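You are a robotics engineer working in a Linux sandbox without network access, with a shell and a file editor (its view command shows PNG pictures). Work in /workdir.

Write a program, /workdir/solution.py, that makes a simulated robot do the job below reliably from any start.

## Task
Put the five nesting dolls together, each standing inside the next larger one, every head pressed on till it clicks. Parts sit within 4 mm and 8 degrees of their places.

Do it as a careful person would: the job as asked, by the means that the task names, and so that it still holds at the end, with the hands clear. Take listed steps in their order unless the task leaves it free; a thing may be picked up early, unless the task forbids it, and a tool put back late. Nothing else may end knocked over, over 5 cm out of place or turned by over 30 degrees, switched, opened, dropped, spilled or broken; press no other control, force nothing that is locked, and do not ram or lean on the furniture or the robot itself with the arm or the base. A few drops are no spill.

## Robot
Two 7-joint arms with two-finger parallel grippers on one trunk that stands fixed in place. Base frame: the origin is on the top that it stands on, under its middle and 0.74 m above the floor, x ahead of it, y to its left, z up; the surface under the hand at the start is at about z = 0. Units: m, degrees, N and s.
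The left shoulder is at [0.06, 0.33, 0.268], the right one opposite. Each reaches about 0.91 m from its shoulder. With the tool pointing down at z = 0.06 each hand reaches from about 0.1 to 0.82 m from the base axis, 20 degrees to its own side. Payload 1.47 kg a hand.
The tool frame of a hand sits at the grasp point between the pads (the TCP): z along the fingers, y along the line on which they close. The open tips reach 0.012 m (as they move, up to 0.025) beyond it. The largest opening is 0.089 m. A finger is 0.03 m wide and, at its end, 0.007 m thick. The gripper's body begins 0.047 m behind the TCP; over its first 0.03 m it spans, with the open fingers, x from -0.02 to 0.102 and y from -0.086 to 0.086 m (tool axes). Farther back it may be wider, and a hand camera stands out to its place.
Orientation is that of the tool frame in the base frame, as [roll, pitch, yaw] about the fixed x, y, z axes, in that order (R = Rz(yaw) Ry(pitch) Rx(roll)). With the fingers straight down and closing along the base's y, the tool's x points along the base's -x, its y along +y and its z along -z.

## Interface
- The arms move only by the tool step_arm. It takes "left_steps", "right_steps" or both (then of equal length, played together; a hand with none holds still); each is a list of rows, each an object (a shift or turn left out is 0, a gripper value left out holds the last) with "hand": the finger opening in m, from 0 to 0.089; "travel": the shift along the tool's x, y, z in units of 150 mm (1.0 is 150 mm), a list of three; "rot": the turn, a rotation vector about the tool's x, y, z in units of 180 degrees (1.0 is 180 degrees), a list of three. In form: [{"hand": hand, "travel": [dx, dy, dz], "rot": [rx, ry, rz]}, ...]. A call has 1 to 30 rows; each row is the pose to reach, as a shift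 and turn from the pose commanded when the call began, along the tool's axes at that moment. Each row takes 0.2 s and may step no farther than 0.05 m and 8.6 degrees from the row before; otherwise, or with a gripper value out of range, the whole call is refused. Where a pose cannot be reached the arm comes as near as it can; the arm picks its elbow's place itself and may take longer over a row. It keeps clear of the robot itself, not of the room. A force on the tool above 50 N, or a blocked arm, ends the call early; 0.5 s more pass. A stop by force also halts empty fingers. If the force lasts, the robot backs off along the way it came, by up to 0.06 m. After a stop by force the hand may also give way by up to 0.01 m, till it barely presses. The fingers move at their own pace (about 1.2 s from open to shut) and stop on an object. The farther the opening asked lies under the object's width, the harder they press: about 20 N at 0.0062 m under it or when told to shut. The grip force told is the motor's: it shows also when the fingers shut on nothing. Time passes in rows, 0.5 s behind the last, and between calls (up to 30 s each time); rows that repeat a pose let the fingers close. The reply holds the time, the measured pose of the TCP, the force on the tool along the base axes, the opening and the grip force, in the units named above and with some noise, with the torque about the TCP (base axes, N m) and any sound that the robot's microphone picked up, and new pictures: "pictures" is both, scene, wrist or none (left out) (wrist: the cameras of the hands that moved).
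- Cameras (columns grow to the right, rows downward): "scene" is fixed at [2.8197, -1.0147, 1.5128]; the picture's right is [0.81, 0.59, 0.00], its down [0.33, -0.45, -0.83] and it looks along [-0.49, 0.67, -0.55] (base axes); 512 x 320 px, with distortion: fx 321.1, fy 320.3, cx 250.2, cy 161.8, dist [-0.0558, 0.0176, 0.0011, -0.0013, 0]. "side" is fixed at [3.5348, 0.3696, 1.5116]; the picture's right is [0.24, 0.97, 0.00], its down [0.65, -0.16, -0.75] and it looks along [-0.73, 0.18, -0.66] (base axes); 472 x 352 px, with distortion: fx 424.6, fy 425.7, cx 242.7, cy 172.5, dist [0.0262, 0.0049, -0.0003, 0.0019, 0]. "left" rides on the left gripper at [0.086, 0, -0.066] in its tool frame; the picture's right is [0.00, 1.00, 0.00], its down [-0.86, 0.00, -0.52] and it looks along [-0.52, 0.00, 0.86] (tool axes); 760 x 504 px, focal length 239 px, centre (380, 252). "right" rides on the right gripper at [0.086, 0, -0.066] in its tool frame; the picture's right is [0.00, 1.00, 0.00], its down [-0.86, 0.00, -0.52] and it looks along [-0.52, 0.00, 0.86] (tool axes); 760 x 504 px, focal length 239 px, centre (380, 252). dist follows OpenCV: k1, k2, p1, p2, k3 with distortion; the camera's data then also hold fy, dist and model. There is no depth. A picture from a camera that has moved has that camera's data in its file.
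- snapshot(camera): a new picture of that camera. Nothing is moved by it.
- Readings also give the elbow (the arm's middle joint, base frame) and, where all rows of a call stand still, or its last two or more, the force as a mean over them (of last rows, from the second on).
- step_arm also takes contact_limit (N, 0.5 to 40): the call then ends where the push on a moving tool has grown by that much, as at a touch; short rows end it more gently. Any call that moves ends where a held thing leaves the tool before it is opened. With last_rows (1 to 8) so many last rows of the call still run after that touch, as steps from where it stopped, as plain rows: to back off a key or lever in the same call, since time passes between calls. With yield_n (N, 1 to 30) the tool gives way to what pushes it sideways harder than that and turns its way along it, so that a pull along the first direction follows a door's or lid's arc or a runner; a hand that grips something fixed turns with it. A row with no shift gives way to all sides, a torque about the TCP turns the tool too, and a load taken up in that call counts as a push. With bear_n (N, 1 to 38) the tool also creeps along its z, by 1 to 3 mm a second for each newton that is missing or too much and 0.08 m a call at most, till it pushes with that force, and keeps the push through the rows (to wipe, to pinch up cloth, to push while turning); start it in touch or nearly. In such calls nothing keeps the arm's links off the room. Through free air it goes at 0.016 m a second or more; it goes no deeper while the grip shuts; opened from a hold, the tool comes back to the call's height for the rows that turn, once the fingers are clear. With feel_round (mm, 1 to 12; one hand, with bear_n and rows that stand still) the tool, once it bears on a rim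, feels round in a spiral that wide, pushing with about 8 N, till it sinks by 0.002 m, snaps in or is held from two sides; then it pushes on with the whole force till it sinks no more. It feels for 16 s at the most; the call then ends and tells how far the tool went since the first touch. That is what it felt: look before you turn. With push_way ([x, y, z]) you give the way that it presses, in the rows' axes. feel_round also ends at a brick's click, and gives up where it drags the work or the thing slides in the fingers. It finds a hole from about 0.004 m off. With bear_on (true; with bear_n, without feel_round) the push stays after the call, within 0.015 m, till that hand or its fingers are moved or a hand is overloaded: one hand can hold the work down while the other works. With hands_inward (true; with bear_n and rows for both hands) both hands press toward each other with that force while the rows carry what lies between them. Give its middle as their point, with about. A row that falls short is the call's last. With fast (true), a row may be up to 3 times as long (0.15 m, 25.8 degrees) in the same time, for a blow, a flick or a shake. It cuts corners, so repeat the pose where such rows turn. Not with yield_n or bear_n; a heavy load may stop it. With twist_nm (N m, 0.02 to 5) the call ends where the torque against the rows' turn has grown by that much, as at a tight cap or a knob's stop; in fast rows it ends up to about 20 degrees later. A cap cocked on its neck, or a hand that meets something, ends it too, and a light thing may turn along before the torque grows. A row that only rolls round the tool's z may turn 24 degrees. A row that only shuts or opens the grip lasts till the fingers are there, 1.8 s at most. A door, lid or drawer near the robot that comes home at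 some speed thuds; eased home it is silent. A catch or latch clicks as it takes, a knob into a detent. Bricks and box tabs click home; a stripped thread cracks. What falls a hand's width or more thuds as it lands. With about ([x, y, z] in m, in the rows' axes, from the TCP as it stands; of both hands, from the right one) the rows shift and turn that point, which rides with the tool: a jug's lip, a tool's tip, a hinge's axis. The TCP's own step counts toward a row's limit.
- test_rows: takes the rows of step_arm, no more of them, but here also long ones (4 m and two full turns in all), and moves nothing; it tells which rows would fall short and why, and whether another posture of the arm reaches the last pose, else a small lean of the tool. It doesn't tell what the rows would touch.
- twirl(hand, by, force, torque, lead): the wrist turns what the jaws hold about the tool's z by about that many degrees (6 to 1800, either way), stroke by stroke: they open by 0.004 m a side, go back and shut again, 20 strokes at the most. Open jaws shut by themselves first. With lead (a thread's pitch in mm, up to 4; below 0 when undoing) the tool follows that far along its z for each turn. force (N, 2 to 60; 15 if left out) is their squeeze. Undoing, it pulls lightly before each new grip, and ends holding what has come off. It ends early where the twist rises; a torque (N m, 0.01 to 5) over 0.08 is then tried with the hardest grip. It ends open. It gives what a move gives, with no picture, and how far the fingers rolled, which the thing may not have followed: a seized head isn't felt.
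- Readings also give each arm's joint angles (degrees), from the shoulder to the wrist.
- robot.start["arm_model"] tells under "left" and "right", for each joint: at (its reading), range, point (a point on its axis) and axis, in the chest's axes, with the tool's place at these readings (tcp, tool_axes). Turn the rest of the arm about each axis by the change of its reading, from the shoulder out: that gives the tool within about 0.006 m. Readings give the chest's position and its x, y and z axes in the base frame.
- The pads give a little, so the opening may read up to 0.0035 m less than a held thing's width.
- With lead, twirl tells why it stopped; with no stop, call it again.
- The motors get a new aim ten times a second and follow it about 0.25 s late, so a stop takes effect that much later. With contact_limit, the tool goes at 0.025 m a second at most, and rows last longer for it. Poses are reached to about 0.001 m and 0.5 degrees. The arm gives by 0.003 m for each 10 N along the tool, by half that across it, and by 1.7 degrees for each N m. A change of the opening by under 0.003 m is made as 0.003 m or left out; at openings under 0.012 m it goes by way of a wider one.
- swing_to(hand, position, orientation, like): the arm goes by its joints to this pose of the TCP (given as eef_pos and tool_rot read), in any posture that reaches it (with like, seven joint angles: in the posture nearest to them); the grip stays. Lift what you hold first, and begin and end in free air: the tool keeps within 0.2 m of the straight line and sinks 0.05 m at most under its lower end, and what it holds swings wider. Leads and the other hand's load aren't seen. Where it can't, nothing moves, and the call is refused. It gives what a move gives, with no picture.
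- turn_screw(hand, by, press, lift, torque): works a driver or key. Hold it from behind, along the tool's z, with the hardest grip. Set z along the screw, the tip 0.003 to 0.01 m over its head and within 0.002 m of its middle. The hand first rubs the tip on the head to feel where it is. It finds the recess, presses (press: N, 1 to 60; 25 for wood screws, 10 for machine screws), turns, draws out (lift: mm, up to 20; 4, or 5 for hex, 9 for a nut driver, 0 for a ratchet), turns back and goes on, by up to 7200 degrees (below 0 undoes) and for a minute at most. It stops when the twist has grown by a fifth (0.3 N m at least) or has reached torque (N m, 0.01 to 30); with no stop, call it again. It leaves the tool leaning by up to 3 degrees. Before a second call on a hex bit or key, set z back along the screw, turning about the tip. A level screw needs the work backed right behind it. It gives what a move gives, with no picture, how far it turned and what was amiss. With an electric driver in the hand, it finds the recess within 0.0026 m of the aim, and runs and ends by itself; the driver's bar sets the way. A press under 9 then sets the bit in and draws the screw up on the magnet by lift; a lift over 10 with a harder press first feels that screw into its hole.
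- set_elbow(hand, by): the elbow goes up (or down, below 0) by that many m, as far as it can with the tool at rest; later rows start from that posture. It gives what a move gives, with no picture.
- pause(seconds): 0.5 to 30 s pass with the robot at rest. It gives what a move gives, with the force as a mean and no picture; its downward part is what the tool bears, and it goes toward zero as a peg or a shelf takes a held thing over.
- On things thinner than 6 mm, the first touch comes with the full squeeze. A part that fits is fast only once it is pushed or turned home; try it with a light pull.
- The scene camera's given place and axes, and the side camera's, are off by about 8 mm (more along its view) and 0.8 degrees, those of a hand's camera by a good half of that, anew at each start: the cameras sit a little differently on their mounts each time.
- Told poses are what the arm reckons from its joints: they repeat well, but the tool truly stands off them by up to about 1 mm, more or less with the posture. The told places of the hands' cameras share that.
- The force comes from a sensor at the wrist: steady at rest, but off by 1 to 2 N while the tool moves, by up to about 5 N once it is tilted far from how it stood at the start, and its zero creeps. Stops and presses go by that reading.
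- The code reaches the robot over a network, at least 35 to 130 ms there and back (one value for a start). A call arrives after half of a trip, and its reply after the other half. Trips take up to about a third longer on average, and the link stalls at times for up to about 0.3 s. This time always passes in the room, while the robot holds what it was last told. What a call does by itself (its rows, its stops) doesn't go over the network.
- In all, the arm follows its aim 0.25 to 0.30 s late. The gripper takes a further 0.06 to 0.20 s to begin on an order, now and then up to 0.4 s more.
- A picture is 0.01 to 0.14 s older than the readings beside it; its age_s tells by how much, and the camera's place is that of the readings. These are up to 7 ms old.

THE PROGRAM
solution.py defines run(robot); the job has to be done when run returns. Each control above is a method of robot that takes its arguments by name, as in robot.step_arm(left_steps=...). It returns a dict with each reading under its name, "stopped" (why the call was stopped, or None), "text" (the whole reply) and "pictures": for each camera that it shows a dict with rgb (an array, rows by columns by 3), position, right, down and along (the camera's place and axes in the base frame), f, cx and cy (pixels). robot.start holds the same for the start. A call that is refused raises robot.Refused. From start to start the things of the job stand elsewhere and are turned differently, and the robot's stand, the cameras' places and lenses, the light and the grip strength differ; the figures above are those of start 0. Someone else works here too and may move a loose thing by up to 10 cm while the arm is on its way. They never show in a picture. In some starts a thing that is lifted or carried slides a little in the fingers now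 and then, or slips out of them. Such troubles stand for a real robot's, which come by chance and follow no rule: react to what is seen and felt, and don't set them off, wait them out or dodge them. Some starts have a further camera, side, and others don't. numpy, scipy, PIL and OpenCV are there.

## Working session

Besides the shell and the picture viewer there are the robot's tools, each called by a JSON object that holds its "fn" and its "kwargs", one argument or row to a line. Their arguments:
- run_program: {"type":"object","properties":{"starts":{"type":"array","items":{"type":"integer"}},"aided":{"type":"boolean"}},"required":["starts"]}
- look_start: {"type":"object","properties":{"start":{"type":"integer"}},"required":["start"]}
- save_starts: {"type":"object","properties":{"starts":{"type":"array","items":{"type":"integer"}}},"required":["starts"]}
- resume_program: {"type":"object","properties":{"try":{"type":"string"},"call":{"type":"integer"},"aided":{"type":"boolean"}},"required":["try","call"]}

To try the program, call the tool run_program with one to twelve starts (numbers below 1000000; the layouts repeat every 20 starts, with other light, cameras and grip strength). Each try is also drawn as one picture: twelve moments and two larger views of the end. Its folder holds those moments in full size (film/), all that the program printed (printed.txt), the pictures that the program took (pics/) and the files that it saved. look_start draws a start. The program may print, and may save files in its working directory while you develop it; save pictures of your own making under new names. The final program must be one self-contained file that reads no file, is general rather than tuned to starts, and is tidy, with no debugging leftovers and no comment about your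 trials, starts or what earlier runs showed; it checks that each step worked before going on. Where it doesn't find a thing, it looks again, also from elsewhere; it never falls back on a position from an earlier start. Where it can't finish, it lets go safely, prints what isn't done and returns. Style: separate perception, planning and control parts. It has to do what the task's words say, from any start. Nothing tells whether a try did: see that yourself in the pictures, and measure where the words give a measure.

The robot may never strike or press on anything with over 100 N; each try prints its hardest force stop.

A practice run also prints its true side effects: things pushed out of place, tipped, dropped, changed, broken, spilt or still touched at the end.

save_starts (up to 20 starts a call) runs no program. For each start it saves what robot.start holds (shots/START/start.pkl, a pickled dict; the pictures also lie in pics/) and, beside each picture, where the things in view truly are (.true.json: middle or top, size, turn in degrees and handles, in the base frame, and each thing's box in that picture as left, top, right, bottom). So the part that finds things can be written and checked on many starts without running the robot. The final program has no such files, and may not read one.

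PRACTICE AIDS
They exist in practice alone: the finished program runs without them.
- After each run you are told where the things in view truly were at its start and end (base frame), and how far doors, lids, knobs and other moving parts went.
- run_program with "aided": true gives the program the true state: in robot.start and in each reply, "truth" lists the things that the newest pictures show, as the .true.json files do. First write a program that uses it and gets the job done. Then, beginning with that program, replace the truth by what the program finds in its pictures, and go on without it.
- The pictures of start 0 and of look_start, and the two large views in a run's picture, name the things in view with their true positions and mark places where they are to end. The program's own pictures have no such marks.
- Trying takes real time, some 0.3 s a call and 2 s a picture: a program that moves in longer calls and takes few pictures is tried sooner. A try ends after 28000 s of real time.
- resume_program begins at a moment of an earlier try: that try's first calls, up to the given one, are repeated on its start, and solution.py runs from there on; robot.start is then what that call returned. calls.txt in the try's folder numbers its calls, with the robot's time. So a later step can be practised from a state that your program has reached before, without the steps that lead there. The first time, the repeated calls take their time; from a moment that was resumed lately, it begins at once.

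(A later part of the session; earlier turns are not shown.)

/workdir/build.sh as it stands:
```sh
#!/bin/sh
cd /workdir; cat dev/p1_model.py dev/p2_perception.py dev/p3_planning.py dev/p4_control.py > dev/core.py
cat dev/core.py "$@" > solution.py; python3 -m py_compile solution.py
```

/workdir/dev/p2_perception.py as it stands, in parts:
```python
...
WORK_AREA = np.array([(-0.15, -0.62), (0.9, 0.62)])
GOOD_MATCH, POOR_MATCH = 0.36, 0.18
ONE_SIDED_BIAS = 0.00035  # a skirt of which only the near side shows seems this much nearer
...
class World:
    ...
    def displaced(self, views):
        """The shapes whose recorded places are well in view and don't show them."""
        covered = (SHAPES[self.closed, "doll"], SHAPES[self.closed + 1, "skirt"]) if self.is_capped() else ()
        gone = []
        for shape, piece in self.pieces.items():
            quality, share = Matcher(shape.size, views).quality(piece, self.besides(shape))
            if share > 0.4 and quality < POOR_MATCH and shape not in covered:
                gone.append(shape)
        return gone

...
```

```bash
cd /workdir && sed -n 20,385p dev/p2_perception.py
```

```text
    pixels = rgb[::4, ::4].reshape(-1, 3).astype(float)
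    pixels = pixels[(pixels.max(1) < 250) & (pixels.min(1) > 0.6 * pixels.max(1))]
    brightness = pixels.sum(1)
    white = np.median(pixels[brightness >= 0.75 * np.percentile(brightness, 97)], 0)
    return (rgb / white).astype(np.float32)


class Mount:
    """How a hand camera sits in the tool frame: its told pose, and a correction along its own axes."""

    def __init__(self, picture, tool):
        axes = np.array([picture["right"], picture["down"], picture["along"]]).T
        self.told = Pose(tool.to_local(picture["position"]), Rotation.from_matrix(tool.axes.T @ axes).as_matrix())
        self.correction, self.pose = np.zeros(6), self.told

    def correct(self, step):
        self.correction = self.correction + step
        self.pose = self.told.then(Pose(self.correction[:3], Rotation.from_rotvec(self.correction[3:]).as_matrix()))


class View:
    """One picture of a hand camera, with the colours in it sorted."""

    def __init__(self, picture, mount, tool, opening):
        self.focal, self.centre = picture["f"], np.array([picture["cx"], picture["cy"]]) - 0.5
        self.mount, self.tool = mount, tool
        self.image = cv2.GaussianBlur(white_balanced(picture["rgb"]), (0, 0), 0.7)
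        hue, saturation, value = cv2.split(cv2.cvtColor(self.image, cv2.COLOR_RGB2HSV))
        saturation = saturation * value / (value + 0.02)
        lit = ramp(saturation * value, 0.02, 0.045)

        def share(tone, spread, least):
            return (lit * ramp(-np.abs(wrap(hue - tone)), -1.25 * spread, -0.75 * spread)
                    * ramp(saturation, least - 0.06, least + 0.06))

        self.paints = [share(*tone) for tone in PAINT_TONES]
        vivid = ramp(saturation - 0.08 / (value + 0.01), 0.39, 0.47)
        self.paints[1] = np.maximum(self.paints[1], share(*SHADED_YELLOW_TONE) * vivid)
        unpainted = np.clip(1 - sum(self.paints), 0, 1)
        self.wood = np.maximum(share(*WOOD_TONE), share(*CREAM_TONE)) * unpainted
        self.plain = (unpainted - self.wood) * ramp(value, 0.08, 0.16)
        brightest = cv2.dilate(value * self.wood, np.ones((15, 15))) + 1e-3
        self.hollow = self.wood * (1 - ramp(value / brightest, 0.55, 0.8) * ramp(saturation, 0.55, 0.42))
        self.board = self.plain * (share(*BOARD_TONE) - ramp(saturation, 0.2, 0.12) * ramp(value, 0.2, 0.4))
        self.open = self._open_pixels(opening)

    @property
    def camera(self):
        return self.tool.then(self.mount.pose)

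    def _open_pixels(self, opening):
        """1 where the hand itself doesn't block the view."""
        mask = np.zeros(self.wood.shape, np.uint8)
        mask[1:-1, 1:-1] = 1
        for box in finger_boxes(opening) + [PALM_BOX]:
            corners = self.project(self.tool.to_world(np.array(list(itertools.product(*box)))))
            cv2.fillConvexPoly(mask, cv2.convexHull(corners.astype(np.int32)), 0)
        return cv2.erode(mask, np.ones((3, 3))).astype(np.float32)

    def beside(self, pieces):
        """1 where none of the pieces is in the picture."""
        mask = np.ones_like(self.open)
        for piece in pieces:
            if self.camera.to_local(piece.middle)[2] > piece.shape.bound / 2:
                hull = cv2.convexHull(self.project(piece.surface()).astype(np.int32))
                cv2.fillConvexPoly(mask, hull, 0)
                cv2.polylines(mask, [hull], True, 0, 4)
        return mask

    def around(self, piece):
        """The same view with the piece blanked out."""
        view = copy.copy(self)
        view.open = self.open * self.beside([piece])
        return view

    def project(self, points):
        local = self.camera.to_local(points)
        return self.centre + self.focal * local[..., :2] / np.maximum(local[..., 2:], 1e-3)

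    def ray(self, pixel):
        return unit(self.camera.axes @ np.r_[(pixel - self.centre) / self.focal, 1])

    @staticmethod
    def sample(image, pixels):
        """The image at a two-dimensional array of pixels; 0 outside it."""
        return cv2.remap(image, np.clip(pixels, -9, 9999).astype(np.float32), None, cv2.INTER_LINEAR)

    def evidence(self, size, known):
        """Per pixel and material, how much it speaks for a doll of that size being there.

        The bare wood of the known skirts speaks for no other.
        """
        paint, plain = self.paints[size], self.plain
        unclaimed = self.beside(piece for piece in known if piece.shape.kind == "skirt")
        wood, hollow = self.wood * unclaimed, self.hollow * unclaimed
        return np.dstack([paint - 0.8 * plain + 0.3 * wood - 0.6 * self.hollow,
                          0.8 * wood - 0.4 * self.hollow - 0.4 * plain - 0.3 * paint,
                          hollow - 0.8 * plain - paint,
                          -0.7 * paint - 0.3 * self.wood,
                          0.3 * (wood + self.paints[1] * unclaimed) - 0.1 * plain]) * self.open[..., None]


class Matcher:
    """Scores poses of one doll's pieces by the colours that they would cover; with a board, also by their rest."""

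    def __init__(self, size, views, known=(), board=None):
        self.size, self.views, self.board, self.cup = size, views, board, None
        self.evidence = [view.evidence(size, known) for view in views]

    def within(self, skirt):
        """A matcher for what isn't on the ground but in that skirt, if any, and so partly hidden."""
        matcher = copy.copy(self)
        matcher.cup, matcher.board = skirt, None
        return matcher

    def _over_the_rim(self, points, sight):
        mouth = self.cup.foot + self.cup.axis * self.cup.shape.height
        below = (mouth - points) @ self.cup.axis
        crossing = points + sight * (below / np.maximum(sight @ self.cup.axis, 1e-6))[..., None]
        return (below < 0) | (np.linalg.norm(crossing - mouth, axis=-1) < self.cup.shape.radius - WALL)

    def _cover(self, shape, middles, axes, others=()):
        """For each view: the pixels of the patches, the areas they show and the evidence there."""
        places, areas, materials = shape.patches
        turned = frames_along(axes).transpose(0, 2, 1)
        points, normals = places @ turned + middles[:, None], areas @ turned
        for view, evidence in zip(self.views, self.evidence):
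            sight = view.camera.at - points
            shown = np.maximum(np.einsum("ijk,ijk->ij", sight, normals), 0)
            shown *= view.focal ** 2 / np.einsum("ijk,ijk->ij", sight, sight) ** 1.5
            if self.cup:
                shown *= self._over_the_rim(points, sight)
            if others:
                shown *= ~hidden(points.reshape(-1, 3), view.camera.at, others).reshape(shown.shape)
            pixels = view.project(points)
            yield view, pixels, shown, view.sample(evidence, pixels)[:, np.arange(len(places)), materials]

    def scores(self, shape, middles, axes, others=()):
        scores = sum((shown * votes).sum(1) for _, _, shown, votes in self._cover(shape, middles, axes, others))
        return scores - 0.25 * np.abs(scores) * unrest(self.board, shape, middles, axes) if self.board else scores

    def quality(self, piece, others=()):
        """The share of the piece's paint and wood that shows as such where in sight, and the share in sight."""
        total = seen = whole = 1e-9
        materials = piece.shape.patches[2]
        for view, pixels, shown, _ in self._cover(piece.shape, piece.middle[None], piece.axis[None]):
            shown = shown * (materials <= WOOD)
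            clear = shown * ~hidden(piece.surface(), view.camera.at, others) * view.sample(view.open, pixels)
            total += np.sum(clear * np.where(materials == PAINT, view.sample(view.paints[self.size], pixels),
                                             view.sample(view.wood, pixels)))
            seen += np.sum(clear)
            whole += np.sum(shown)
        return total / max(seen, 20.0), seen / whole

    def spots(self):
        """Sight lines (origin, direction) through the larger blobs of the doll's paint."""
        found = []
        for view in self.views:
            mask = (view.paints[self.size] * view.open > 0.5).astype(np.uint8)
            mask = cv2.morphologyEx(mask, cv2.MORPH_OPEN, np.ones((2, 2)))
            _, _, stats, centres = cv2.connectedComponentsWithStats(
                cv2.morphologyEx(mask, cv2.MORPH_CLOSE, np.ones((5, 5))))
            origin = view.camera.at
            for area, centre in zip(stats[1:, cv2.CC_STAT_AREA], centres[1:]):
                ray = view.ray(centre)
                if area < 8 or ray[2] > -0.25:
                    continue
                distance = (0.02 - origin[2]) / ray[2]
                place = origin + distance * ray
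                slant = ray @ view.camera.axes[:, 2]
                extent = area * slant ** 3 * (distance / view.focal / RADII[self.size]) ** 2
                if 0.1 < extent < 12 and np.all((place[:2] > WORK_AREA[0]) & (place[:2] < WORK_AREA[1])):
                    found.append((extent, place, origin, ray))
        kept = []
        for spot in sorted(found, key=lambda spot: -spot[0]):
            if all(np.linalg.norm(spot[1] - other[1]) > 0.8 * RADII[self.size] for other in kept):
                kept.append(spot)
        return [spot[2:] for spot in kept[:12]]

    def search(self, shape, origin, ray, ground):
        """Likely poses of the shape near a sight line, resting at about that height."""
        steps = np.linspace(-0.8, 0.8, 5) * shape.radius
        shifts = np.array(list(itertools.product(steps, steps, [0])))
        starts = []
        for tilt, headings in ((0, 1), (180, 1), (shape.lying_tilt, 12)):
            middles = origin + ray * (ground + shape.rest_height(tilt) - origin[2]) / ray[2] + shifts
            for heading in np.arange(headings) * 360 / headings:
                axis = turn(level(heading), tilt) @ UP
                scores = self.scores(shape, middles, axis[None])
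                starts.append((scores.max(), Piece(shape, middles[scores.argmax()], axis)))
        best = [starts[0]] + sorted(starts[1:], key=lambda start: -start[0])[:3]
        return ([self.climb(piece) for score, piece in best if score > 0]
                + [self.climb(piece, tilting=False) for score, piece in best[:1] if score > 0])

    def climb(self, piece, reach=0.3, tilting=True):
        """Improves a pose by a shrinking random search; reach is in radii and in radians."""
        random = np.random.default_rng(0)
        shape, middle, axis = piece.shape, piece.middle, piece.axis
        for spread in reach * 0.78 ** np.arange(9):
            middles = middle + random.normal(0, spread * shape.radius, (48, 3)) * (0.7, 0.7, 0.4)
            axes = unit(axis + random.normal(0, spread, (48, 3)) * tilting)
            middles[0], axes[0] = middle, axis
            best = np.argsort(-self.scores(shape, middles, axes))[:5]
            middle, axis = middles[best].mean(0), unit(axes[best].mean(0))
        return Piece(shape, middle, axis)

    def score(self, piece, others=()):
        """The score of one pose, without the parts that the other pieces hide."""
        return self.scores(piece.shape, piece.middle[None], piece.axis[None], others)[0]


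def hidden(points, eye, pieces):
    """Which points have one of the pieces between them and the eye."""
    rays = unit(eye - points)
    blocked = np.zeros(len(points), bool)
    for piece in pieces:
        along = np.sum((piece.middle - points) * rays, 1)
        near = np.linalg.norm(points + rays * along[:, None] - piece.middle, axis=1) < piece.shape.bound
        if near.any():
            steps = along[near, None] + np.linspace(-1, 1, 24) * piece.shape.bound
            gaps = piece.gap_to(points[near, None] + steps[..., None] * rays[near, None])
            blocked[near] |= np.any((gaps < -0.0004) & (steps > 0.001), 1)
    return blocked


def overlap(a, b):
    """Whether two pieces, taken as solid, would take the same room."""
    if np.linalg.norm(a.middle - b.middle) > a.shape.bound + b.shape.bound:
        return False
    return max(np.mean(a.gap_to(b.surface()) < -0.002), np.mean(b.gap_to(a.surface()) < -0.002)) > 0.12


def model_edges(piece, eye):
    """The edges that the piece shows: points, outward directions across the sight, material inside."""
    frame = Pose(piece.foot, frames_along(piece.axis))
    eye = frame.to_local(eye)
    points, normals, materials = piece.shape.mesh
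    facing = np.sum((eye - points) * normals, -1)
    materials = np.broadcast_to(materials[:, None], facing.shape)
    edges = []
    for direction in (0, 1):
        facing2, points2, normals2, materials2 = (
            np.roll(array, -1, direction) for array in (facing, points, normals, materials))
        crossing = facing * facing2 < 0
        crossing[-1] = False
        share = (facing[crossing] / (facing - facing2)[crossing])[:, None]
        edges.append((points[crossing] * (1 - share) + points2[crossing] * share,
                      unit(normals[crossing] * (1 - share) + normals2[crossing] * share),
                      np.where(facing > 0, materials, materials2)[crossing]))
    for material, place, faces, outward in piece.shape.rings:
        ring, outward, *faces = revolve(np.array([place, outward, *faces], float), 64)
        shown = np.all([np.sum(unit(eye - ring) * face, 1) > 0.1 for face in faces], 0)
        across = unit(np.cross(np.cross(UP, ring), eye - ring))
        across *= np.sign(np.sum(across * outward, 1))[:, None]
        edges.append((ring[shown], across[shown], np.full(shown.sum(), material)))
    points, across, materials = (np.concatenate(column) for column in zip(*edges))
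    keep = materials != DARK
    return frame.to_world(points[keep]), across[keep] @ frame.axes.T, materials[keep]


def measure_edges(piece, view, others, reach):
    """Seeks the piece's edges up to `reach` pixels from where they are expected.

    Returns the model points in sight, their directions (in pixels per metre) and the offsets found
    (in pixels; huge where there is no edge).
    """
    eye = view.camera.at
    points, across, materials = model_edges(piece, eye)
    shown = ~hidden(points, eye, [piece, *others]) & (view.camera.to_local(points)[:, 2] > 0.02)
    if not shown.any():
        return np.zeros((0, 3)), np.zeros((0, 3)), np.zeros(0)
    points, across, materials = points[shown], across[shown], materials[shown, None]
    pixels = view.project(points)
    slope = (view.project(points + 1e-4 * across) - pixels) / 1e-4
    steps = np.arange(-reach - 2, reach + 2.1, 0.5)
    lines = pixels[:, None] + steps[:, None] * unit(slope)[:, None]
    colours = view.sample(view.image, lines)
    change = np.linalg.norm(colours[:, 5:-3] - colours[:, 3:-5], axis=2)
    inside = np.select([materials == PAINT, materials == WOOD],
                       [view.sample(view.paints[piece.shape.size], lines), view.sample(view.wood, lines)],
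                       -2 * np.log(colours.sum(2) + 0.03))
    if piece.shape.kind != "skirt":
        inside = inside + 0.4 * view.sample(view.wood, lines) * (materials == PAINT)  # the face and the apron
    fitting = ramp(inside[:, :-8] - inside[:, 8:], 0.0, 0.4)
    fitting = ndimage.maximum_filter1d(fitting, 3, axis=1)
    fitting *= ndimage.minimum_filter1d(view.sample(view.open, lines), 7, axis=1)[:, 4:-4] > 0.99
    before, here, after = change[:, :-2], change[:, 1:-1], change[:, 2:]
    offsets = steps[5:-5]
    merit = (here >= before) & (here > after) & (here > 0.012)
    merit = merit * np.sqrt(here) * fitting[:, 1:-1] * np.exp(-0.5 * (offsets / reach) ** 2)
    best = np.arange(len(points)), merit.argmax(1)
    fine = 0.25 * (after - before)[best] / np.maximum((2 * here - before - after)[best], 1e-6)
    found = (merit[best] > 0) & (fitting[:, 1:-1][best] > 0.5)
    across = across * np.linalg.norm(slope, axis=1, keepdims=True)
    in_sight = view.sample(view.open, pixels[None])[0] > 0.99
    return points[in_sight], across[in_sight], np.where(found, offsets[best[1]] + fine, 1e6)[in_sight]


def motion_rows(points, across, pivot):
    """How edge offsets change with a small shift, and a small turn about the pivot."""
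    return np.hstack([across, np.cross(points - pivot, across)])


def edge_weights(offsets, reach):
    return 1 / (1 + (offsets / (0.25 * reach)) ** 2)


def edge_support(piece, views, others=()):
    """About the share of the piece's edges that the views show where they should be."""
    offsets = np.concatenate([measure_edges(piece, view, others, 3)[2] for view in views])
    return np.sum(edge_weights(offsets, 3)) / (len(offsets) + 10)


def nudged(piece, step):
    return Piece(piece.shape, piece.middle + step[:3], Rotation.from_rotvec(step[3:]).apply(piece.axis))


def stiffness(shift, degrees, axes=np.eye(3), lever=np.zeros(3)):
    """The weight that ties a pose: a shift or turn of that much counts as one edge point a pixel off.

    Both are along the given axes; the shift is that of the point at `lever` from the middle.
    """
    spread = np.r_[np.broadcast_to(shift, 3), np.broadcast_to(np.radians(degrees), 3)]
    rows = np.block([[axes.T, np.cross(lever, axes.T)], [np.zeros((3, 3)), axes.T]]) / spread[:, None]
    return rows.T @ rows


def fit_piece(piece, views, others=(), trust=None, reaches=(5, 4, 3, 2, 2, 2)):
    """Fits a pose to the edges in the views; `trust` ties it to the pose that it starts from."""
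    trust = stiffness(0.01, 20) if trust is None else trust
    moved = np.zeros(6)
    for reach in reaches:
        normal, pull = trust.copy(), -trust @ moved
        for view in views:
            points, across, offsets = measure_edges(piece, view, others, reach)
            rows = motion_rows(points, across, piece.middle)
            weighted = rows.T * edge_weights(offsets, reach)
            normal += weighted @ rows
            pull += weighted @ offsets
        step = np.linalg.solve(normal, pull)
        moved += step
        piece = nudged(piece, step)
    return piece


def fit_load(load, share, view):
    """Finds a held piece again: it may have slid down between the pads, or swung about them.

    The load is given and returned in the tool frame; it is held at that share of its height.
    One that hangs straight by its dome has no cause to swing.
    """
    tool, pivot = view.tool, load.point_at(share)
    down = unit(tool.axes[2] * (-1, 0, -1))
    hangs = share == DOME and angle_between(load.axis, -UP) < 10
    slides = np.arange(0, MAX_SLIDE * load.shape.full_height if hangs else 0.016, 0.003)
    trust = stiffness((0.0001 if hangs else 0.001) + 0.0003 * np.abs(down), (0.2, 0.1 if hangs else 1, 0.2),
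                      tool.axes, tool.axes @ (pivot - load.middle))
    matcher, fits = Matcher(load.shape.size, [view]), []
    for slide, swing in itertools.product(slides, (0,) if hangs else (0, -10, 10, -22, 22, -35, 35)):
        swung = turn((0, 1, 0), swing)
        start = load.carried_by(Pose(pivot + slide * down - swung @ pivot, swung))
        piece = fit_piece(start.carried_by(tool), [view], trust=trust, reaches=(4, 3, 3, 2, 2))
        support = edge_support(piece, [view]) * matcher.quality(piece)[0]
        fits.append(((support + 0.01) * (1 - abs(swing) / 100) * (1 - 15 * slide), piece))
    return best_of(fits).carried_by(tool.inverse())
```

```bash
cd /workdir && cat dev/p3_planning.py; cat dev/t14.py
```

```text
# ======================================================================================
# Planning
# ======================================================================================

MAX_LEAN, MAX_TWIST = 68, 150   # degrees: of the tool from straight down, of the wrist from its middle
WRIST_SPAN = (0.13, 0.715)      # level distance from the shoulder
EASY_SPAN = (0.22, 0.68)
FINGER_PLAY = 0.007             # between each open finger and the piece
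GROUND_CLEARANCE, MIN_CLEARANCE, AMPLE_CLEARANCE = 0.001, 0.003, 0.015
# A piece that is let go at this tilt, or this far over the ground, still comes to stand by itself.
RIGHTING_TILT, MAX_FALL = {"doll": 14, "skirt": 20, "head": 30}, 0.005


@dataclass(frozen=True, eq=False)
class Grip:
    """How a piece sits between the pads: its pose in the tool frame, where it is held and its width there."""
    load: Piece
    share: float
    width: float
    cost: float = 0.0

    @property
    def opening(self):
        return min(self.width + 2 * FINGER_PLAY, MAX_OPENING)

    def upward(self, tilt):
        """The upward direction in the tool frame when the load has that tilt and the tool leans least."""
        return turn((0, 1 if self.load.axis[0] > 0 else -1, 0), tilt) @ self.load.axis

    def stance(self, tilt):
        """With the load on flat ground at that tilt: the tool's lean and the hand's height over the ground."""
        up = self.upward(tilt)
        ground = self.load.middle @ up - self.load.shape.rest_height(tilt)
        return angle_between(up, -UP), np.min(hand_points(self.width) @ up) - ground

    def pinches_shoulder(self):
        """Whether the pads, meant for the dome, would meet the wider part below it first."""
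        load = self.load
        points = Pose(load.foot, frames_along(load.axis)).to_world(load.shape.mesh[0].reshape(-1, 3))
        x, y, z = points.T
        between_pads = (np.abs(x) < PAD_HALF_WIDTH) & (z < tip_reach(self.width))
        return np.any(between_pads & (np.abs(y) > self.width / 2 + 0.0007))


def make_grip(shape, share, pitch, depth, aside, cost=0.0):
    """A grip at that share of the height: `depth` inside the tips, `aside` from the pads' middle."""
    width = 2 * shape.radius_at(shape.z_at(share))
    axis = turn((0, 1, 0), pitch) @ -UP
    contact = np.array([aside, 0, tip_reach(width) - depth])
    return Grip(standing(shape, contact - axis * shape.z_at(share), axis), share, width, cost)


def straight_grip(shape):
    """The grip along a piece's axis: round the belly of a skirt, else round the dome."""
    if shape.kind == "skirt":
        return make_grip(shape, BELLY, 0, 0.008, 0)
    return make_grip(shape, DOME, 0, max((DOME - NECK) * shape.full_height, 0.0035), 0)


@functools.lru_cache(maxsize=None)
def slanted_grips(shape):
    """Grips across a piece's axis, for turning it over; one list for each pitch."""
    share, lists = DOME if shape.kind == "head" else BELLY, []
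    for pitch in (*range(-160, -10, 5), *range(15, 165, 5)):
        grips = []
        for depth, aside in itertools.product((0.012, 0.008, 0.006, 0.0045, 0.0035), np.linspace(-0.0105, 0.0105, 11)):
            cost = 0.003 / depth + 0.002 / (PAD_HALF_WIDTH - abs(aside))
            grips.append(make_grip(shape, share, pitch, depth, aside, cost))
        lists.append([grip for grip in grips if share == BELLY or not grip.pinches_shoulder()])
    return lists


def turnings(piece):
    """Ways to stand a piece up, or else to lay it down elsewhere: (grip, tilt at the end), best first."""
    shape, rated = piece.shape, []
    ends = [(share * RIGHTING_TILT[shape.kind], 0.6 * share ** 2) for share in (0, 0.4, 0.7, 1)]
    if piece.tilt > 45:
        ends.append((shape.lying_tilt + 25 * (piece.tilt > 135), 10))
    for grips in slanted_grips(shape):
        stances = [(grip, *grip.stance(piece.tilt)) for grip in grips]
        for tilt, doubt in ends:
            options = []
            for grip, lean, height in stances:
                if lean < MAX_LEAN and height > GROUND_CLEARANCE:
                    last_lean, last_height = grip.stance(tilt)
                    fall = max(0, GROUND_CLEARANCE - last_height)
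                    if last_lean < MAX_LEAN and fall < MAX_FALL:
                        cost = grip.cost + doubt + 0.6 * fall / MAX_FALL + 0.0004 / height
                        options.append((cost + (lean / 80) ** 3 + (last_lean / 80) ** 3, grip, tilt))
            rated += sorted(options, key=lambda option: option[0])[:9:4]
    return [(grip, tilt) for _, grip, tilt in sorted(rated, key=lambda option: option[0])]


def tool_poses(load, piece, count=24):
    """The tool poses, all round the piece's axis, at which the load coincides with the piece."""
    across = unit(np.cross(UP, piece.axis)) if 5 < piece.tilt < 175 else unit(np.cross(piece.axis, level(0)))
    closing = unit(np.array([0, 1, 0]) - load.axis[1] * load.axis)
    first = (np.stack([across, piece.axis, np.cross(across, piece.axis)], 1)
             @ np.stack([closing, load.axis, np.cross(closing, load.axis)]))
    turns = (turn(piece.axis, spin) @ first for spin in np.arange(count) * 360 / count)
    return [Pose(piece.middle - axes @ load.middle, axes) for axes in turns]


def aligned(pose, load, goal):
    """The pose nearest to the given one that brings the load's foot to the goal's, upright."""
    axis = pose.axes @ load.axis
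    axes = turn_onto(axis, goal.axis) @ pose.axes if angle_between(axis, goal.axis) > 3 else pose.axes
    return Pose(goal.foot - axes @ load.foot, axes)


def backed_off(pose, grip):
    """The pose drawn back along the fingers until they are clear of the piece."""
    return pose.shifted(-pose.axes[:, 2] * (tip_reach(grip.opening) - grip.load.surface()[:, 2].min() + 0.008))


class Planner:
    """Poses and ways for one arm among the given pieces."""

    CELL = 0.004

    def __init__(self, shoulder, shoulders, board, pieces):
        self.shoulder, self.shoulders, self.board, self.pieces = shoulder, shoulders, board, pieces
        # The robot's own upright parts: (x, y), radius, lowest and highest z.
        self.pillars = [((0, 0), 0.055, 0, 0.045), ((0.03, 0), 0.04, 0.06, 0.12), ((0, 0), 0.03, 0, 1)]
        for base in shoulders:
            self.pillars += [(base[:2], 0.065, 0, 0.19), (base[:2], 0.085, 0.19, 0.34)]

    # ----- single poses

    def twist(self, pose):
        return wrap(heading_of(pose) - bearing(wrist_of(pose) - self.shoulder))

    def strain(self, pose):
        """How awkward a pose is for the arm; infinite where it is out of the question."""
        span = np.linalg.norm((wrist_of(pose) - self.shoulder)[:2])
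        lean, twist = np.linalg.norm(lean_of(pose)), abs(self.twist(pose))
        if lean > MAX_LEAN or twist > MAX_TWIST or not WRIST_SPAN[0] < span < WRIST_SPAN[1]:
            return np.inf
        crowding = max(0, 0.14 - self.pillar_gap(wrist_of(pose)[None]))
        return (0.5 * (twist / MAX_TWIST) ** 2 + 0.5 * (lean / MAX_LEAN) ** 2 + 10 * crowding
                + 10 * max(0, EASY_SPAN[0] - span, span - EASY_SPAN[1]))

    def pillar_gap(self, points):
        return min(np.max([np.linalg.norm(points[:, :2] - at, axis=1) - radius,
                           low - points[:, 2], points[:, 2] - high], 0).min()
                   for at, radius, low, high in self.pillars)

    def piece_gap(self, points):
        return min((piece.gap_to(points).min() for piece in self.pieces), default=1.0)

    def ground_gap(self, points):
        return np.min(points[:, 2] - BOARD_TOP * (board_depth(self.board, points) > -0.003))

    def cost(self, pose, grip):
        """Strain plus the lack of room round the hand; infinite where it would touch anything."""
        strain = max(self.strain(pose), self.strain(pose.shifted(-0.04 * pose.axes[:, 2])))
        if strain == np.inf:
            return strain
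        hand = pose.to_world(hand_points(grip.opening))
        points = np.vstack([hand, pose.to_world(WRIST_POINTS)])
        # A piece that was measured a little under the ground shows where the ground is.
        ground = np.clip(self.ground_gap(pose.to_world(grip.load.surface())), -0.002, 0)
        if self.ground_gap(np.vstack([points, pose.to_world(hand_points(grip.width))])) < ground + GROUND_CLEARANCE / 2:
            return np.inf
        clearance = min(self.piece_gap(points), (self.pillar_gap(hand) + 0.004) / 2)
        return np.inf if clearance < MIN_CLEARANCE else strain + 2 * max(0, 1 - clearance / AMPLE_CLEARANCE) ** 2

    def poses_for(self, grip, piece):
        """The possible tool poses that have the piece in that grip, as (cost, pose), best first."""
        rated = [(self.cost(pose, grip), pose) for pose in tool_poses(grip.load, piece)
                 if piece.tilt < 45 or abs(pose.axes[2, 1]) < 0.3]
        return sorted((entry for entry in rated if entry[0] < np.inf), key=lambda entry: entry[0])

    # ----- setting down

    def stands_firm(self, skirt):
        """Whether the skirt stands flat, clear of the board's edge, so that it can be pressed on."""
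        return (skirt.tilt < 5 and skirt.lowest < BOARD_TOP + 0.004
                and abs(board_depth(self.board, skirt.foot)) > 0.8 * skirt.shape.radius)

    def free_spots(self, shape, near, room):
        """Places on the board for the shape, with about that much room round them, best first."""
        limits = BOARD_SIZE / 2 - shape.radius - 0.3 * room
        grid = itertools.product(np.linspace(-limits[0], limits[0], 41), np.linspace(-limits[1], limits[1], 15), [0])
        spots = self.board.to_world(np.array(list(grid)))
        gaps = np.full(len(spots), 1.0)
        for piece in self.pieces:
            distances = np.linalg.norm(spots[:, None, :2] - piece.surface()[:, :2], axis=2)
            gaps = np.minimum(gaps, distances.min(1) - shape.radius)
        costs = np.linalg.norm((spots - near)[:, :2], axis=1) + 5 * np.maximum(0, room - gaps)
        costs += 5 * np.maximum(0, 0.2 - np.linalg.norm(spots[:, :2], axis=1))
        for shoulder in self.shoulders:
            costs += 5 * np.maximum(0, 0.25 - np.linalg.norm((spots - shoulder)[:, :2], axis=1))
        chosen = []
        for index in np.argsort(costs):
            if gaps[index] > 0.012 and all(np.linalg.norm(spots[index] - spot) > 0.03 for spot in chosen):
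                chosen.append(spots[index])
        return chosen[:8]

    def placements(self, grip, spots, tilt=0):
        """Ways to set the load down at one of the spots, as (cost, pose, goal), best first.

        What is laid on its side is laid across the arm's reach, where it is easiest to stand up later.
        """
        shape, found = grip.load.shape, []
        height = shape.rest_height(tilt) + max(0, GROUND_CLEARANCE - grip.stance(tilt)[1])
        for rank, spot in enumerate(spots):
            for heading in range(0, 360, 15):
                axes = tool_down(heading) @ turn_onto(grip.upward(tilt), -UP)
                pose = Pose(spot + UP * height - axes @ grip.load.middle, axes)
                goal = grip.load.carried_by(pose)
                cost = self.cost(pose, grip) + 0.2 * rank
                if tilt > 45:
                    cost += 3 * abs(goal.axis @ level(bearing(spot - self.shoulder)))
                if cost < np.inf and self.piece_gap(goal.surface()) > 0.008:
                    found.append((cost, pose, goal))
            if len(found) > 16:
                break
        return sorted(found, key=lambda entry: entry[0])

    def relocations(self, piece, near):
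        """Ways to stand the piece on a free spot, or else to turn it nearer to that.

        Yields (grip, grasp poses, placements), the most direct first.
        """
        grip = straight_grip(piece.shape)
        yield grip, self.poses_for(grip, piece), self.placements(grip, self.free_spots(piece.shape, near, 0.025))
        spots = self.free_spots(piece.shape, near, 0.05)
        for grip, tilt in turnings(piece):
            poses = self.poses_for(grip, piece)
            if poses:
                yield grip, poses, self.placements(grip, spots, tilt)

    def is_hemmed_in(self, piece):
        """Whether it is only the other pieces that keep the hand from this one."""
        def can_grasp(planner):
            return any(planner.poses_for(grip, piece) for grip in grips)

        if self.poses_for(straight_grip(piece.shape), piece):
            return False
        grips = [straight_grip(piece.shape)] + [grip for grip, _ in turnings(piece)]
        return not can_grasp(self) and can_grasp(Planner(self.shoulder, self.shoulders, self.board, []))

    # ----- looking

    def survey_poses(self):
        """Groups of poses that show the table: along the board first, then farther round it."""
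        along, across = self.board.axes[:, 0], self.board.axes[:, 1]
        across = across * np.sign(across @ (self.board.at - self.shoulder))
        groups = (((0, 0.05, 0), (0.16, 0.04, 0), (-0.16, 0.04, 0)),
                  ((-0.28, 0.04, 0), (-0.14, 0.15, 0), (0.14, 0.15, 0), (0.28, 0.04, 0)),
                  ((0.16, -0.08, 90), (0.16, -0.08, -90), (-0.16, -0.08, -90), (-0.16, -0.08, 90)))
        for group in groups:
            yield [self.drawn_in(Pose(self.board.at + a * along + b * across + 0.22 * UP,
                                      tool_down(bearing(across) + twist))) for a, b, twist in group]

    def home(self, height):
        heading = bearing(self.board.at - self.shoulder)
        return Pose(self.shoulder * (1, 1, 0) + 0.37 * level(heading) + height * UP, tool_down(heading))

    def drawn_in(self, pose):
        """The pose, shifted toward the arm's easy range as far as it has to be."""
        for share in np.linspace(0, 1, 21):
            drawn = pose.shifted(share * (self.home(pose.at[2]).at - pose.at))
            if self.strain(drawn) < 0.45:
                break
        return drawn

    def calibration_poses(self):
        """Poses over the pieces with the wrist turned and leaned various ways."""
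        middle = self.drawn_in(Pose(np.median([piece.middle for piece in self.pieces], 0) * (1, 1, 0) + 0.13 * UP,
                                    self.home(0).axes)).at
        heading = bearing(middle - self.shoulder)
        leans = ((-110, (0, 0, 0)), (0, (0, 25, 0)), (0, (25, 0, 0)), (0, (0, -25, 0)), (0, (-25, 0, 0)),
                 (110, (0, 0, 0)))
        return [self.raised(Pose(middle, tool_down(heading + twist) @ turn(lean, 1)), hand_points(MAX_OPENING), 0.03)
                for twist, lean in leans]

    def inspection_poses(self, piece, heading, body):
        """Poses that show the piece from close by, the handiest first."""
        rated = []
        shifts = ((0, 0), (-0.07, 0.06), (-0.07, -0.06), (0.07, 0), (0, 0.07), (0, -0.07), (0.13, 0))
        for twist, (rank, shift) in itertools.product(range(-180, 180, 30), enumerate(shifts)):
            axes = tool_down(heading + twist)
            pose = Pose(piece.middle * (1, 1, 0) + axes[:, :2] @ shift + (piece.highest + 0.045) * UP, axes)
            pose = self.raised(pose, body, 0.015)
            if self.strain(pose) < 1.2 and self.pillar_gap(pose.to_world(body)) > 0.02:
                rated.append((self.strain(pose) + abs(twist) / 60 + 0.15 * rank, pose))
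        return [pose for _, pose in sorted(rated, key=lambda entry: entry[0])]

    # ----- ways

    def relief(self):
        """A map of how high things stand, widened a little."""
        heights = np.full(np.ceil((WORK_AREA[1] - WORK_AREA[0]) / self.CELL).astype(int), BOARD_TOP)
        for piece in self.pieces:
            points = piece.surface()
            np.maximum.at(heights, self._cells(points, heights.shape), points[:, 2] + 0.001)
        return cv2.dilate(heights, cv2.getStructuringElement(cv2.MORPH_ELLIPSE, (7, 7)))

    def _cells(self, points, limits):
        cells = ((points[..., :2] - WORK_AREA[0]) / self.CELL).astype(int)
        return tuple(np.clip(cells[..., i], 0, limits[i] - 1) for i in (0, 1))

    def rise_needed(self, points):
        """How far each set of points has to rise to be over everything."""
        return np.max(self.relief[self._cells(points, self.relief.shape)] - points[..., 2], -1)

    def raised(self, pose, body, margin):
        return pose.shifted(UP * max(0, self.rise_needed(pose.to_world(body)) + margin))

    def _turns(self, start, end, shares):
        """Tool axes from one pose to another, the way round that the wrist can turn."""
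        first, last = (bearing(wrist_of(pose) - self.shoulder) + self.twist(pose) for pose in (start, end))
        leans = np.outer(1 - shares, lean_of(start)) + np.outer(shares, lean_of(end))
        return np.array([turn(lean, 1) @ tool_down(first + share * (last - first))
                         for lean, share in zip(leans, shares)])

    def routes(self, start, end, body, load=None):
        """Ways between two poses, best first: straight up, over everything, straight down.

        A load is kept over the board and away from open skirts, where a fall does least harm,
        and just high enough to clear everything should it slide in the fingers.
        """
        margin = 0.008 + MAX_SLIDE * load.shape.full_height if load else 0.025
        shares = np.linspace(0, 1, 41)
        axes = self._turns(start, end, shares)
        turned = body @ axes.transpose(0, 2, 1)
        line = np.outer(1 - shares, start.at) + np.outer(shares, end.at)
        aside = np.cross(UP, level(bearing(end.at - start.at)))
        rated = []
        for first, second in itertools.product((0, 0.04, -0.04, 0.08, -0.08, 0.13, -0.13), repeat=2):
            places = line + np.outer(np.interp(shares, (0, 0.25, 0.75, 1), (0, first, second, 0)), aside)
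            rise = self.rise_needed(turned + places[:, None]) + margin
            heights = places[:, 2] + (rise if load else np.maximum(rise, 0))
            places[:, 2] = ndimage.grey_closing(ndimage.maximum_filter1d(heights, 5), 9)
            risk = self._risk(places, places + axes @ load.middle if load else None)
            length = np.linalg.norm(np.gradient(places, axis=0), axis=1)
            rated.append((np.sum(length * risk) + places[:, 2].max(), places))
        for _, places in sorted(rated, key=lambda entry: entry[0]):
            yield [Pose(*pair) for pair in zip(places, axes)] + [end]

    def _risk(self, places, loads):
        """The cost of a metre of way at each of the places."""
        risk = 1 + 200 * np.maximum(0, 0.15 - np.linalg.norm(places[:, :2], axis=1))
        for shoulder in self.shoulders:
            risk += 200 * np.maximum(0, 0.2 - np.linalg.norm((places - shoulder)[:, :2], axis=1))
        risk += 200 * np.maximum(0, np.linalg.norm((places - self.shoulder)[:, :2], axis=1) - EASY_SPAN[1])
        if loads is not None:
            risk += 40 * loads[:, 2] + 40 * np.clip(0.02 - board_depth(self.board, loads), 0, 0.1)
            for piece in self.pieces:
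                if piece.shape.kind == "skirt":
                    risk += 10 * (np.linalg.norm((loads - piece.middle)[:, :2], axis=1) < piece.shape.radius + 0.015)
        return risk


"""How near pieces that are truly in place come to being taken as displaced."""
from t13 import *
def one(name):
    cv2.setNumThreads(1); R=Run(name); out=[]
    for i in range(10,len(R.log)):
        w=R.world(i); v=R.view(i); g=R.grip(i); T=R.truth(i)
        if g: v=v.around(g.load.carried_by(v.tool))
        for s,p in w.pieces.items():
            if tname(s) in T and not bad(p,T,0.005,20):
                m=Matcher.__new__(Matcher); m.size,m.views,m.cup,m.board=s.size,[v],None,None; m.evidence=[np.zeros((2,2,5),np.float32)]
                q,sh=m.quality(p,w.besides(s))
                if sh>0.3: out.append((round(float(q),2),round(float(sh),2),name,R.ns[i],s.name))
    return out
if __name__=='__main__':
    names=[os.path.basename(d) for p in sys.argv[1:] for d in sorted(glob.glob(f'/workdir/runs/{p}*'))]
    with mp.Pool(2) as P: res=sum(P.map(one,names,1),[])
    print(len(res)); [print(r) for r in sorted(res)[:14]]; print([r for r in sorted(res) if r[2]=='020_start6606' and r[3]<100][:4])
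```

```bash
cd /workdir && python3 - <<'E'
import sys; sys.path.insert(0,'dev')
p='dev/p2_perception.py'; s=open(p).read()
s=s.replace("GOOD_MATCH, POOR_MATCH = 0.36, 0.18","GOOD_MATCH, POOR_MATCH, NO_MATCH = 0.36, 0.18, 0.12")
s=s.replace("share > 0.4 and quality < POOR_MATCH and","share > 0.4 and quality < NO_MATCH and")
open(p,'w').write(s)
E
./build.sh; awk 'length>120' solution.py; wc -l solution.py; diff dev/final_v1.py solution.py; grep -n -i "open(\|pickle\|truth\|imwrite\|debug\|start [0-9]\|trial\|TODO" solution.py; python3 -m pyflakes solution.py 2>&1 | head; ls runs | sed 's/.*_start//' | sort -n | uniq | tr '\n' ' '
```

```text
2010 solution.py
273a274
> MAX_SLIDE = 0.15  # the share of a doll's height by which its dome can slide down between the pads
349c350
< GOOD_MATCH, POOR_MATCH = 0.36, 0.18
---
> GOOD_MATCH, POOR_MATCH, NO_MATCH = 0.36, 0.18, 0.12
713c714
<     slides = np.arange(0, 0.15 * load.shape.full_height if hangs else 0.016, 0.003)
---
>     slides = np.arange(0, MAX_SLIDE * load.shape.full_height if hangs else 0.016, 0.003)
996c997
<             if share > 0.4 and quality < POOR_MATCH and shape not in covered:
---
>             if share > 0.4 and quality < NO_MATCH and shape not in covered:
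1337c1338,1339
<         A load is kept low, over the board and away from open skirts, where a fall does least harm.
---
>         A load is kept over the board and away from open skirts, where a fall does least harm,
>         and just high enough to clear everything should it slide in the fingers.
1338a1341
>         margin = 0.008 + MAX_SLIDE * load.shape.full_height if load else 0.025
1347c1350
<             rise = self.rise_needed(turned + places[:, None]) + (0.01 if load else 0.025)
---
>             rise = self.rise_needed(turned + places[:, None]) + margin
python3.13: No module named pyflakes
0 2 3 7 9 10 13 14 15 19 22 41 42 44 45 46 48 50 51 52 54 55 56 57 58 60 61 62 63 64 65 66 67 69 70 71 72 73 74 75 76 77 78 79 80 84 85 100 1101 2202 3303 4404 5505 6606 7707 8808 9909 10010 21111 32212 43313 54414 65515 76616 87717 98818 109919 
```

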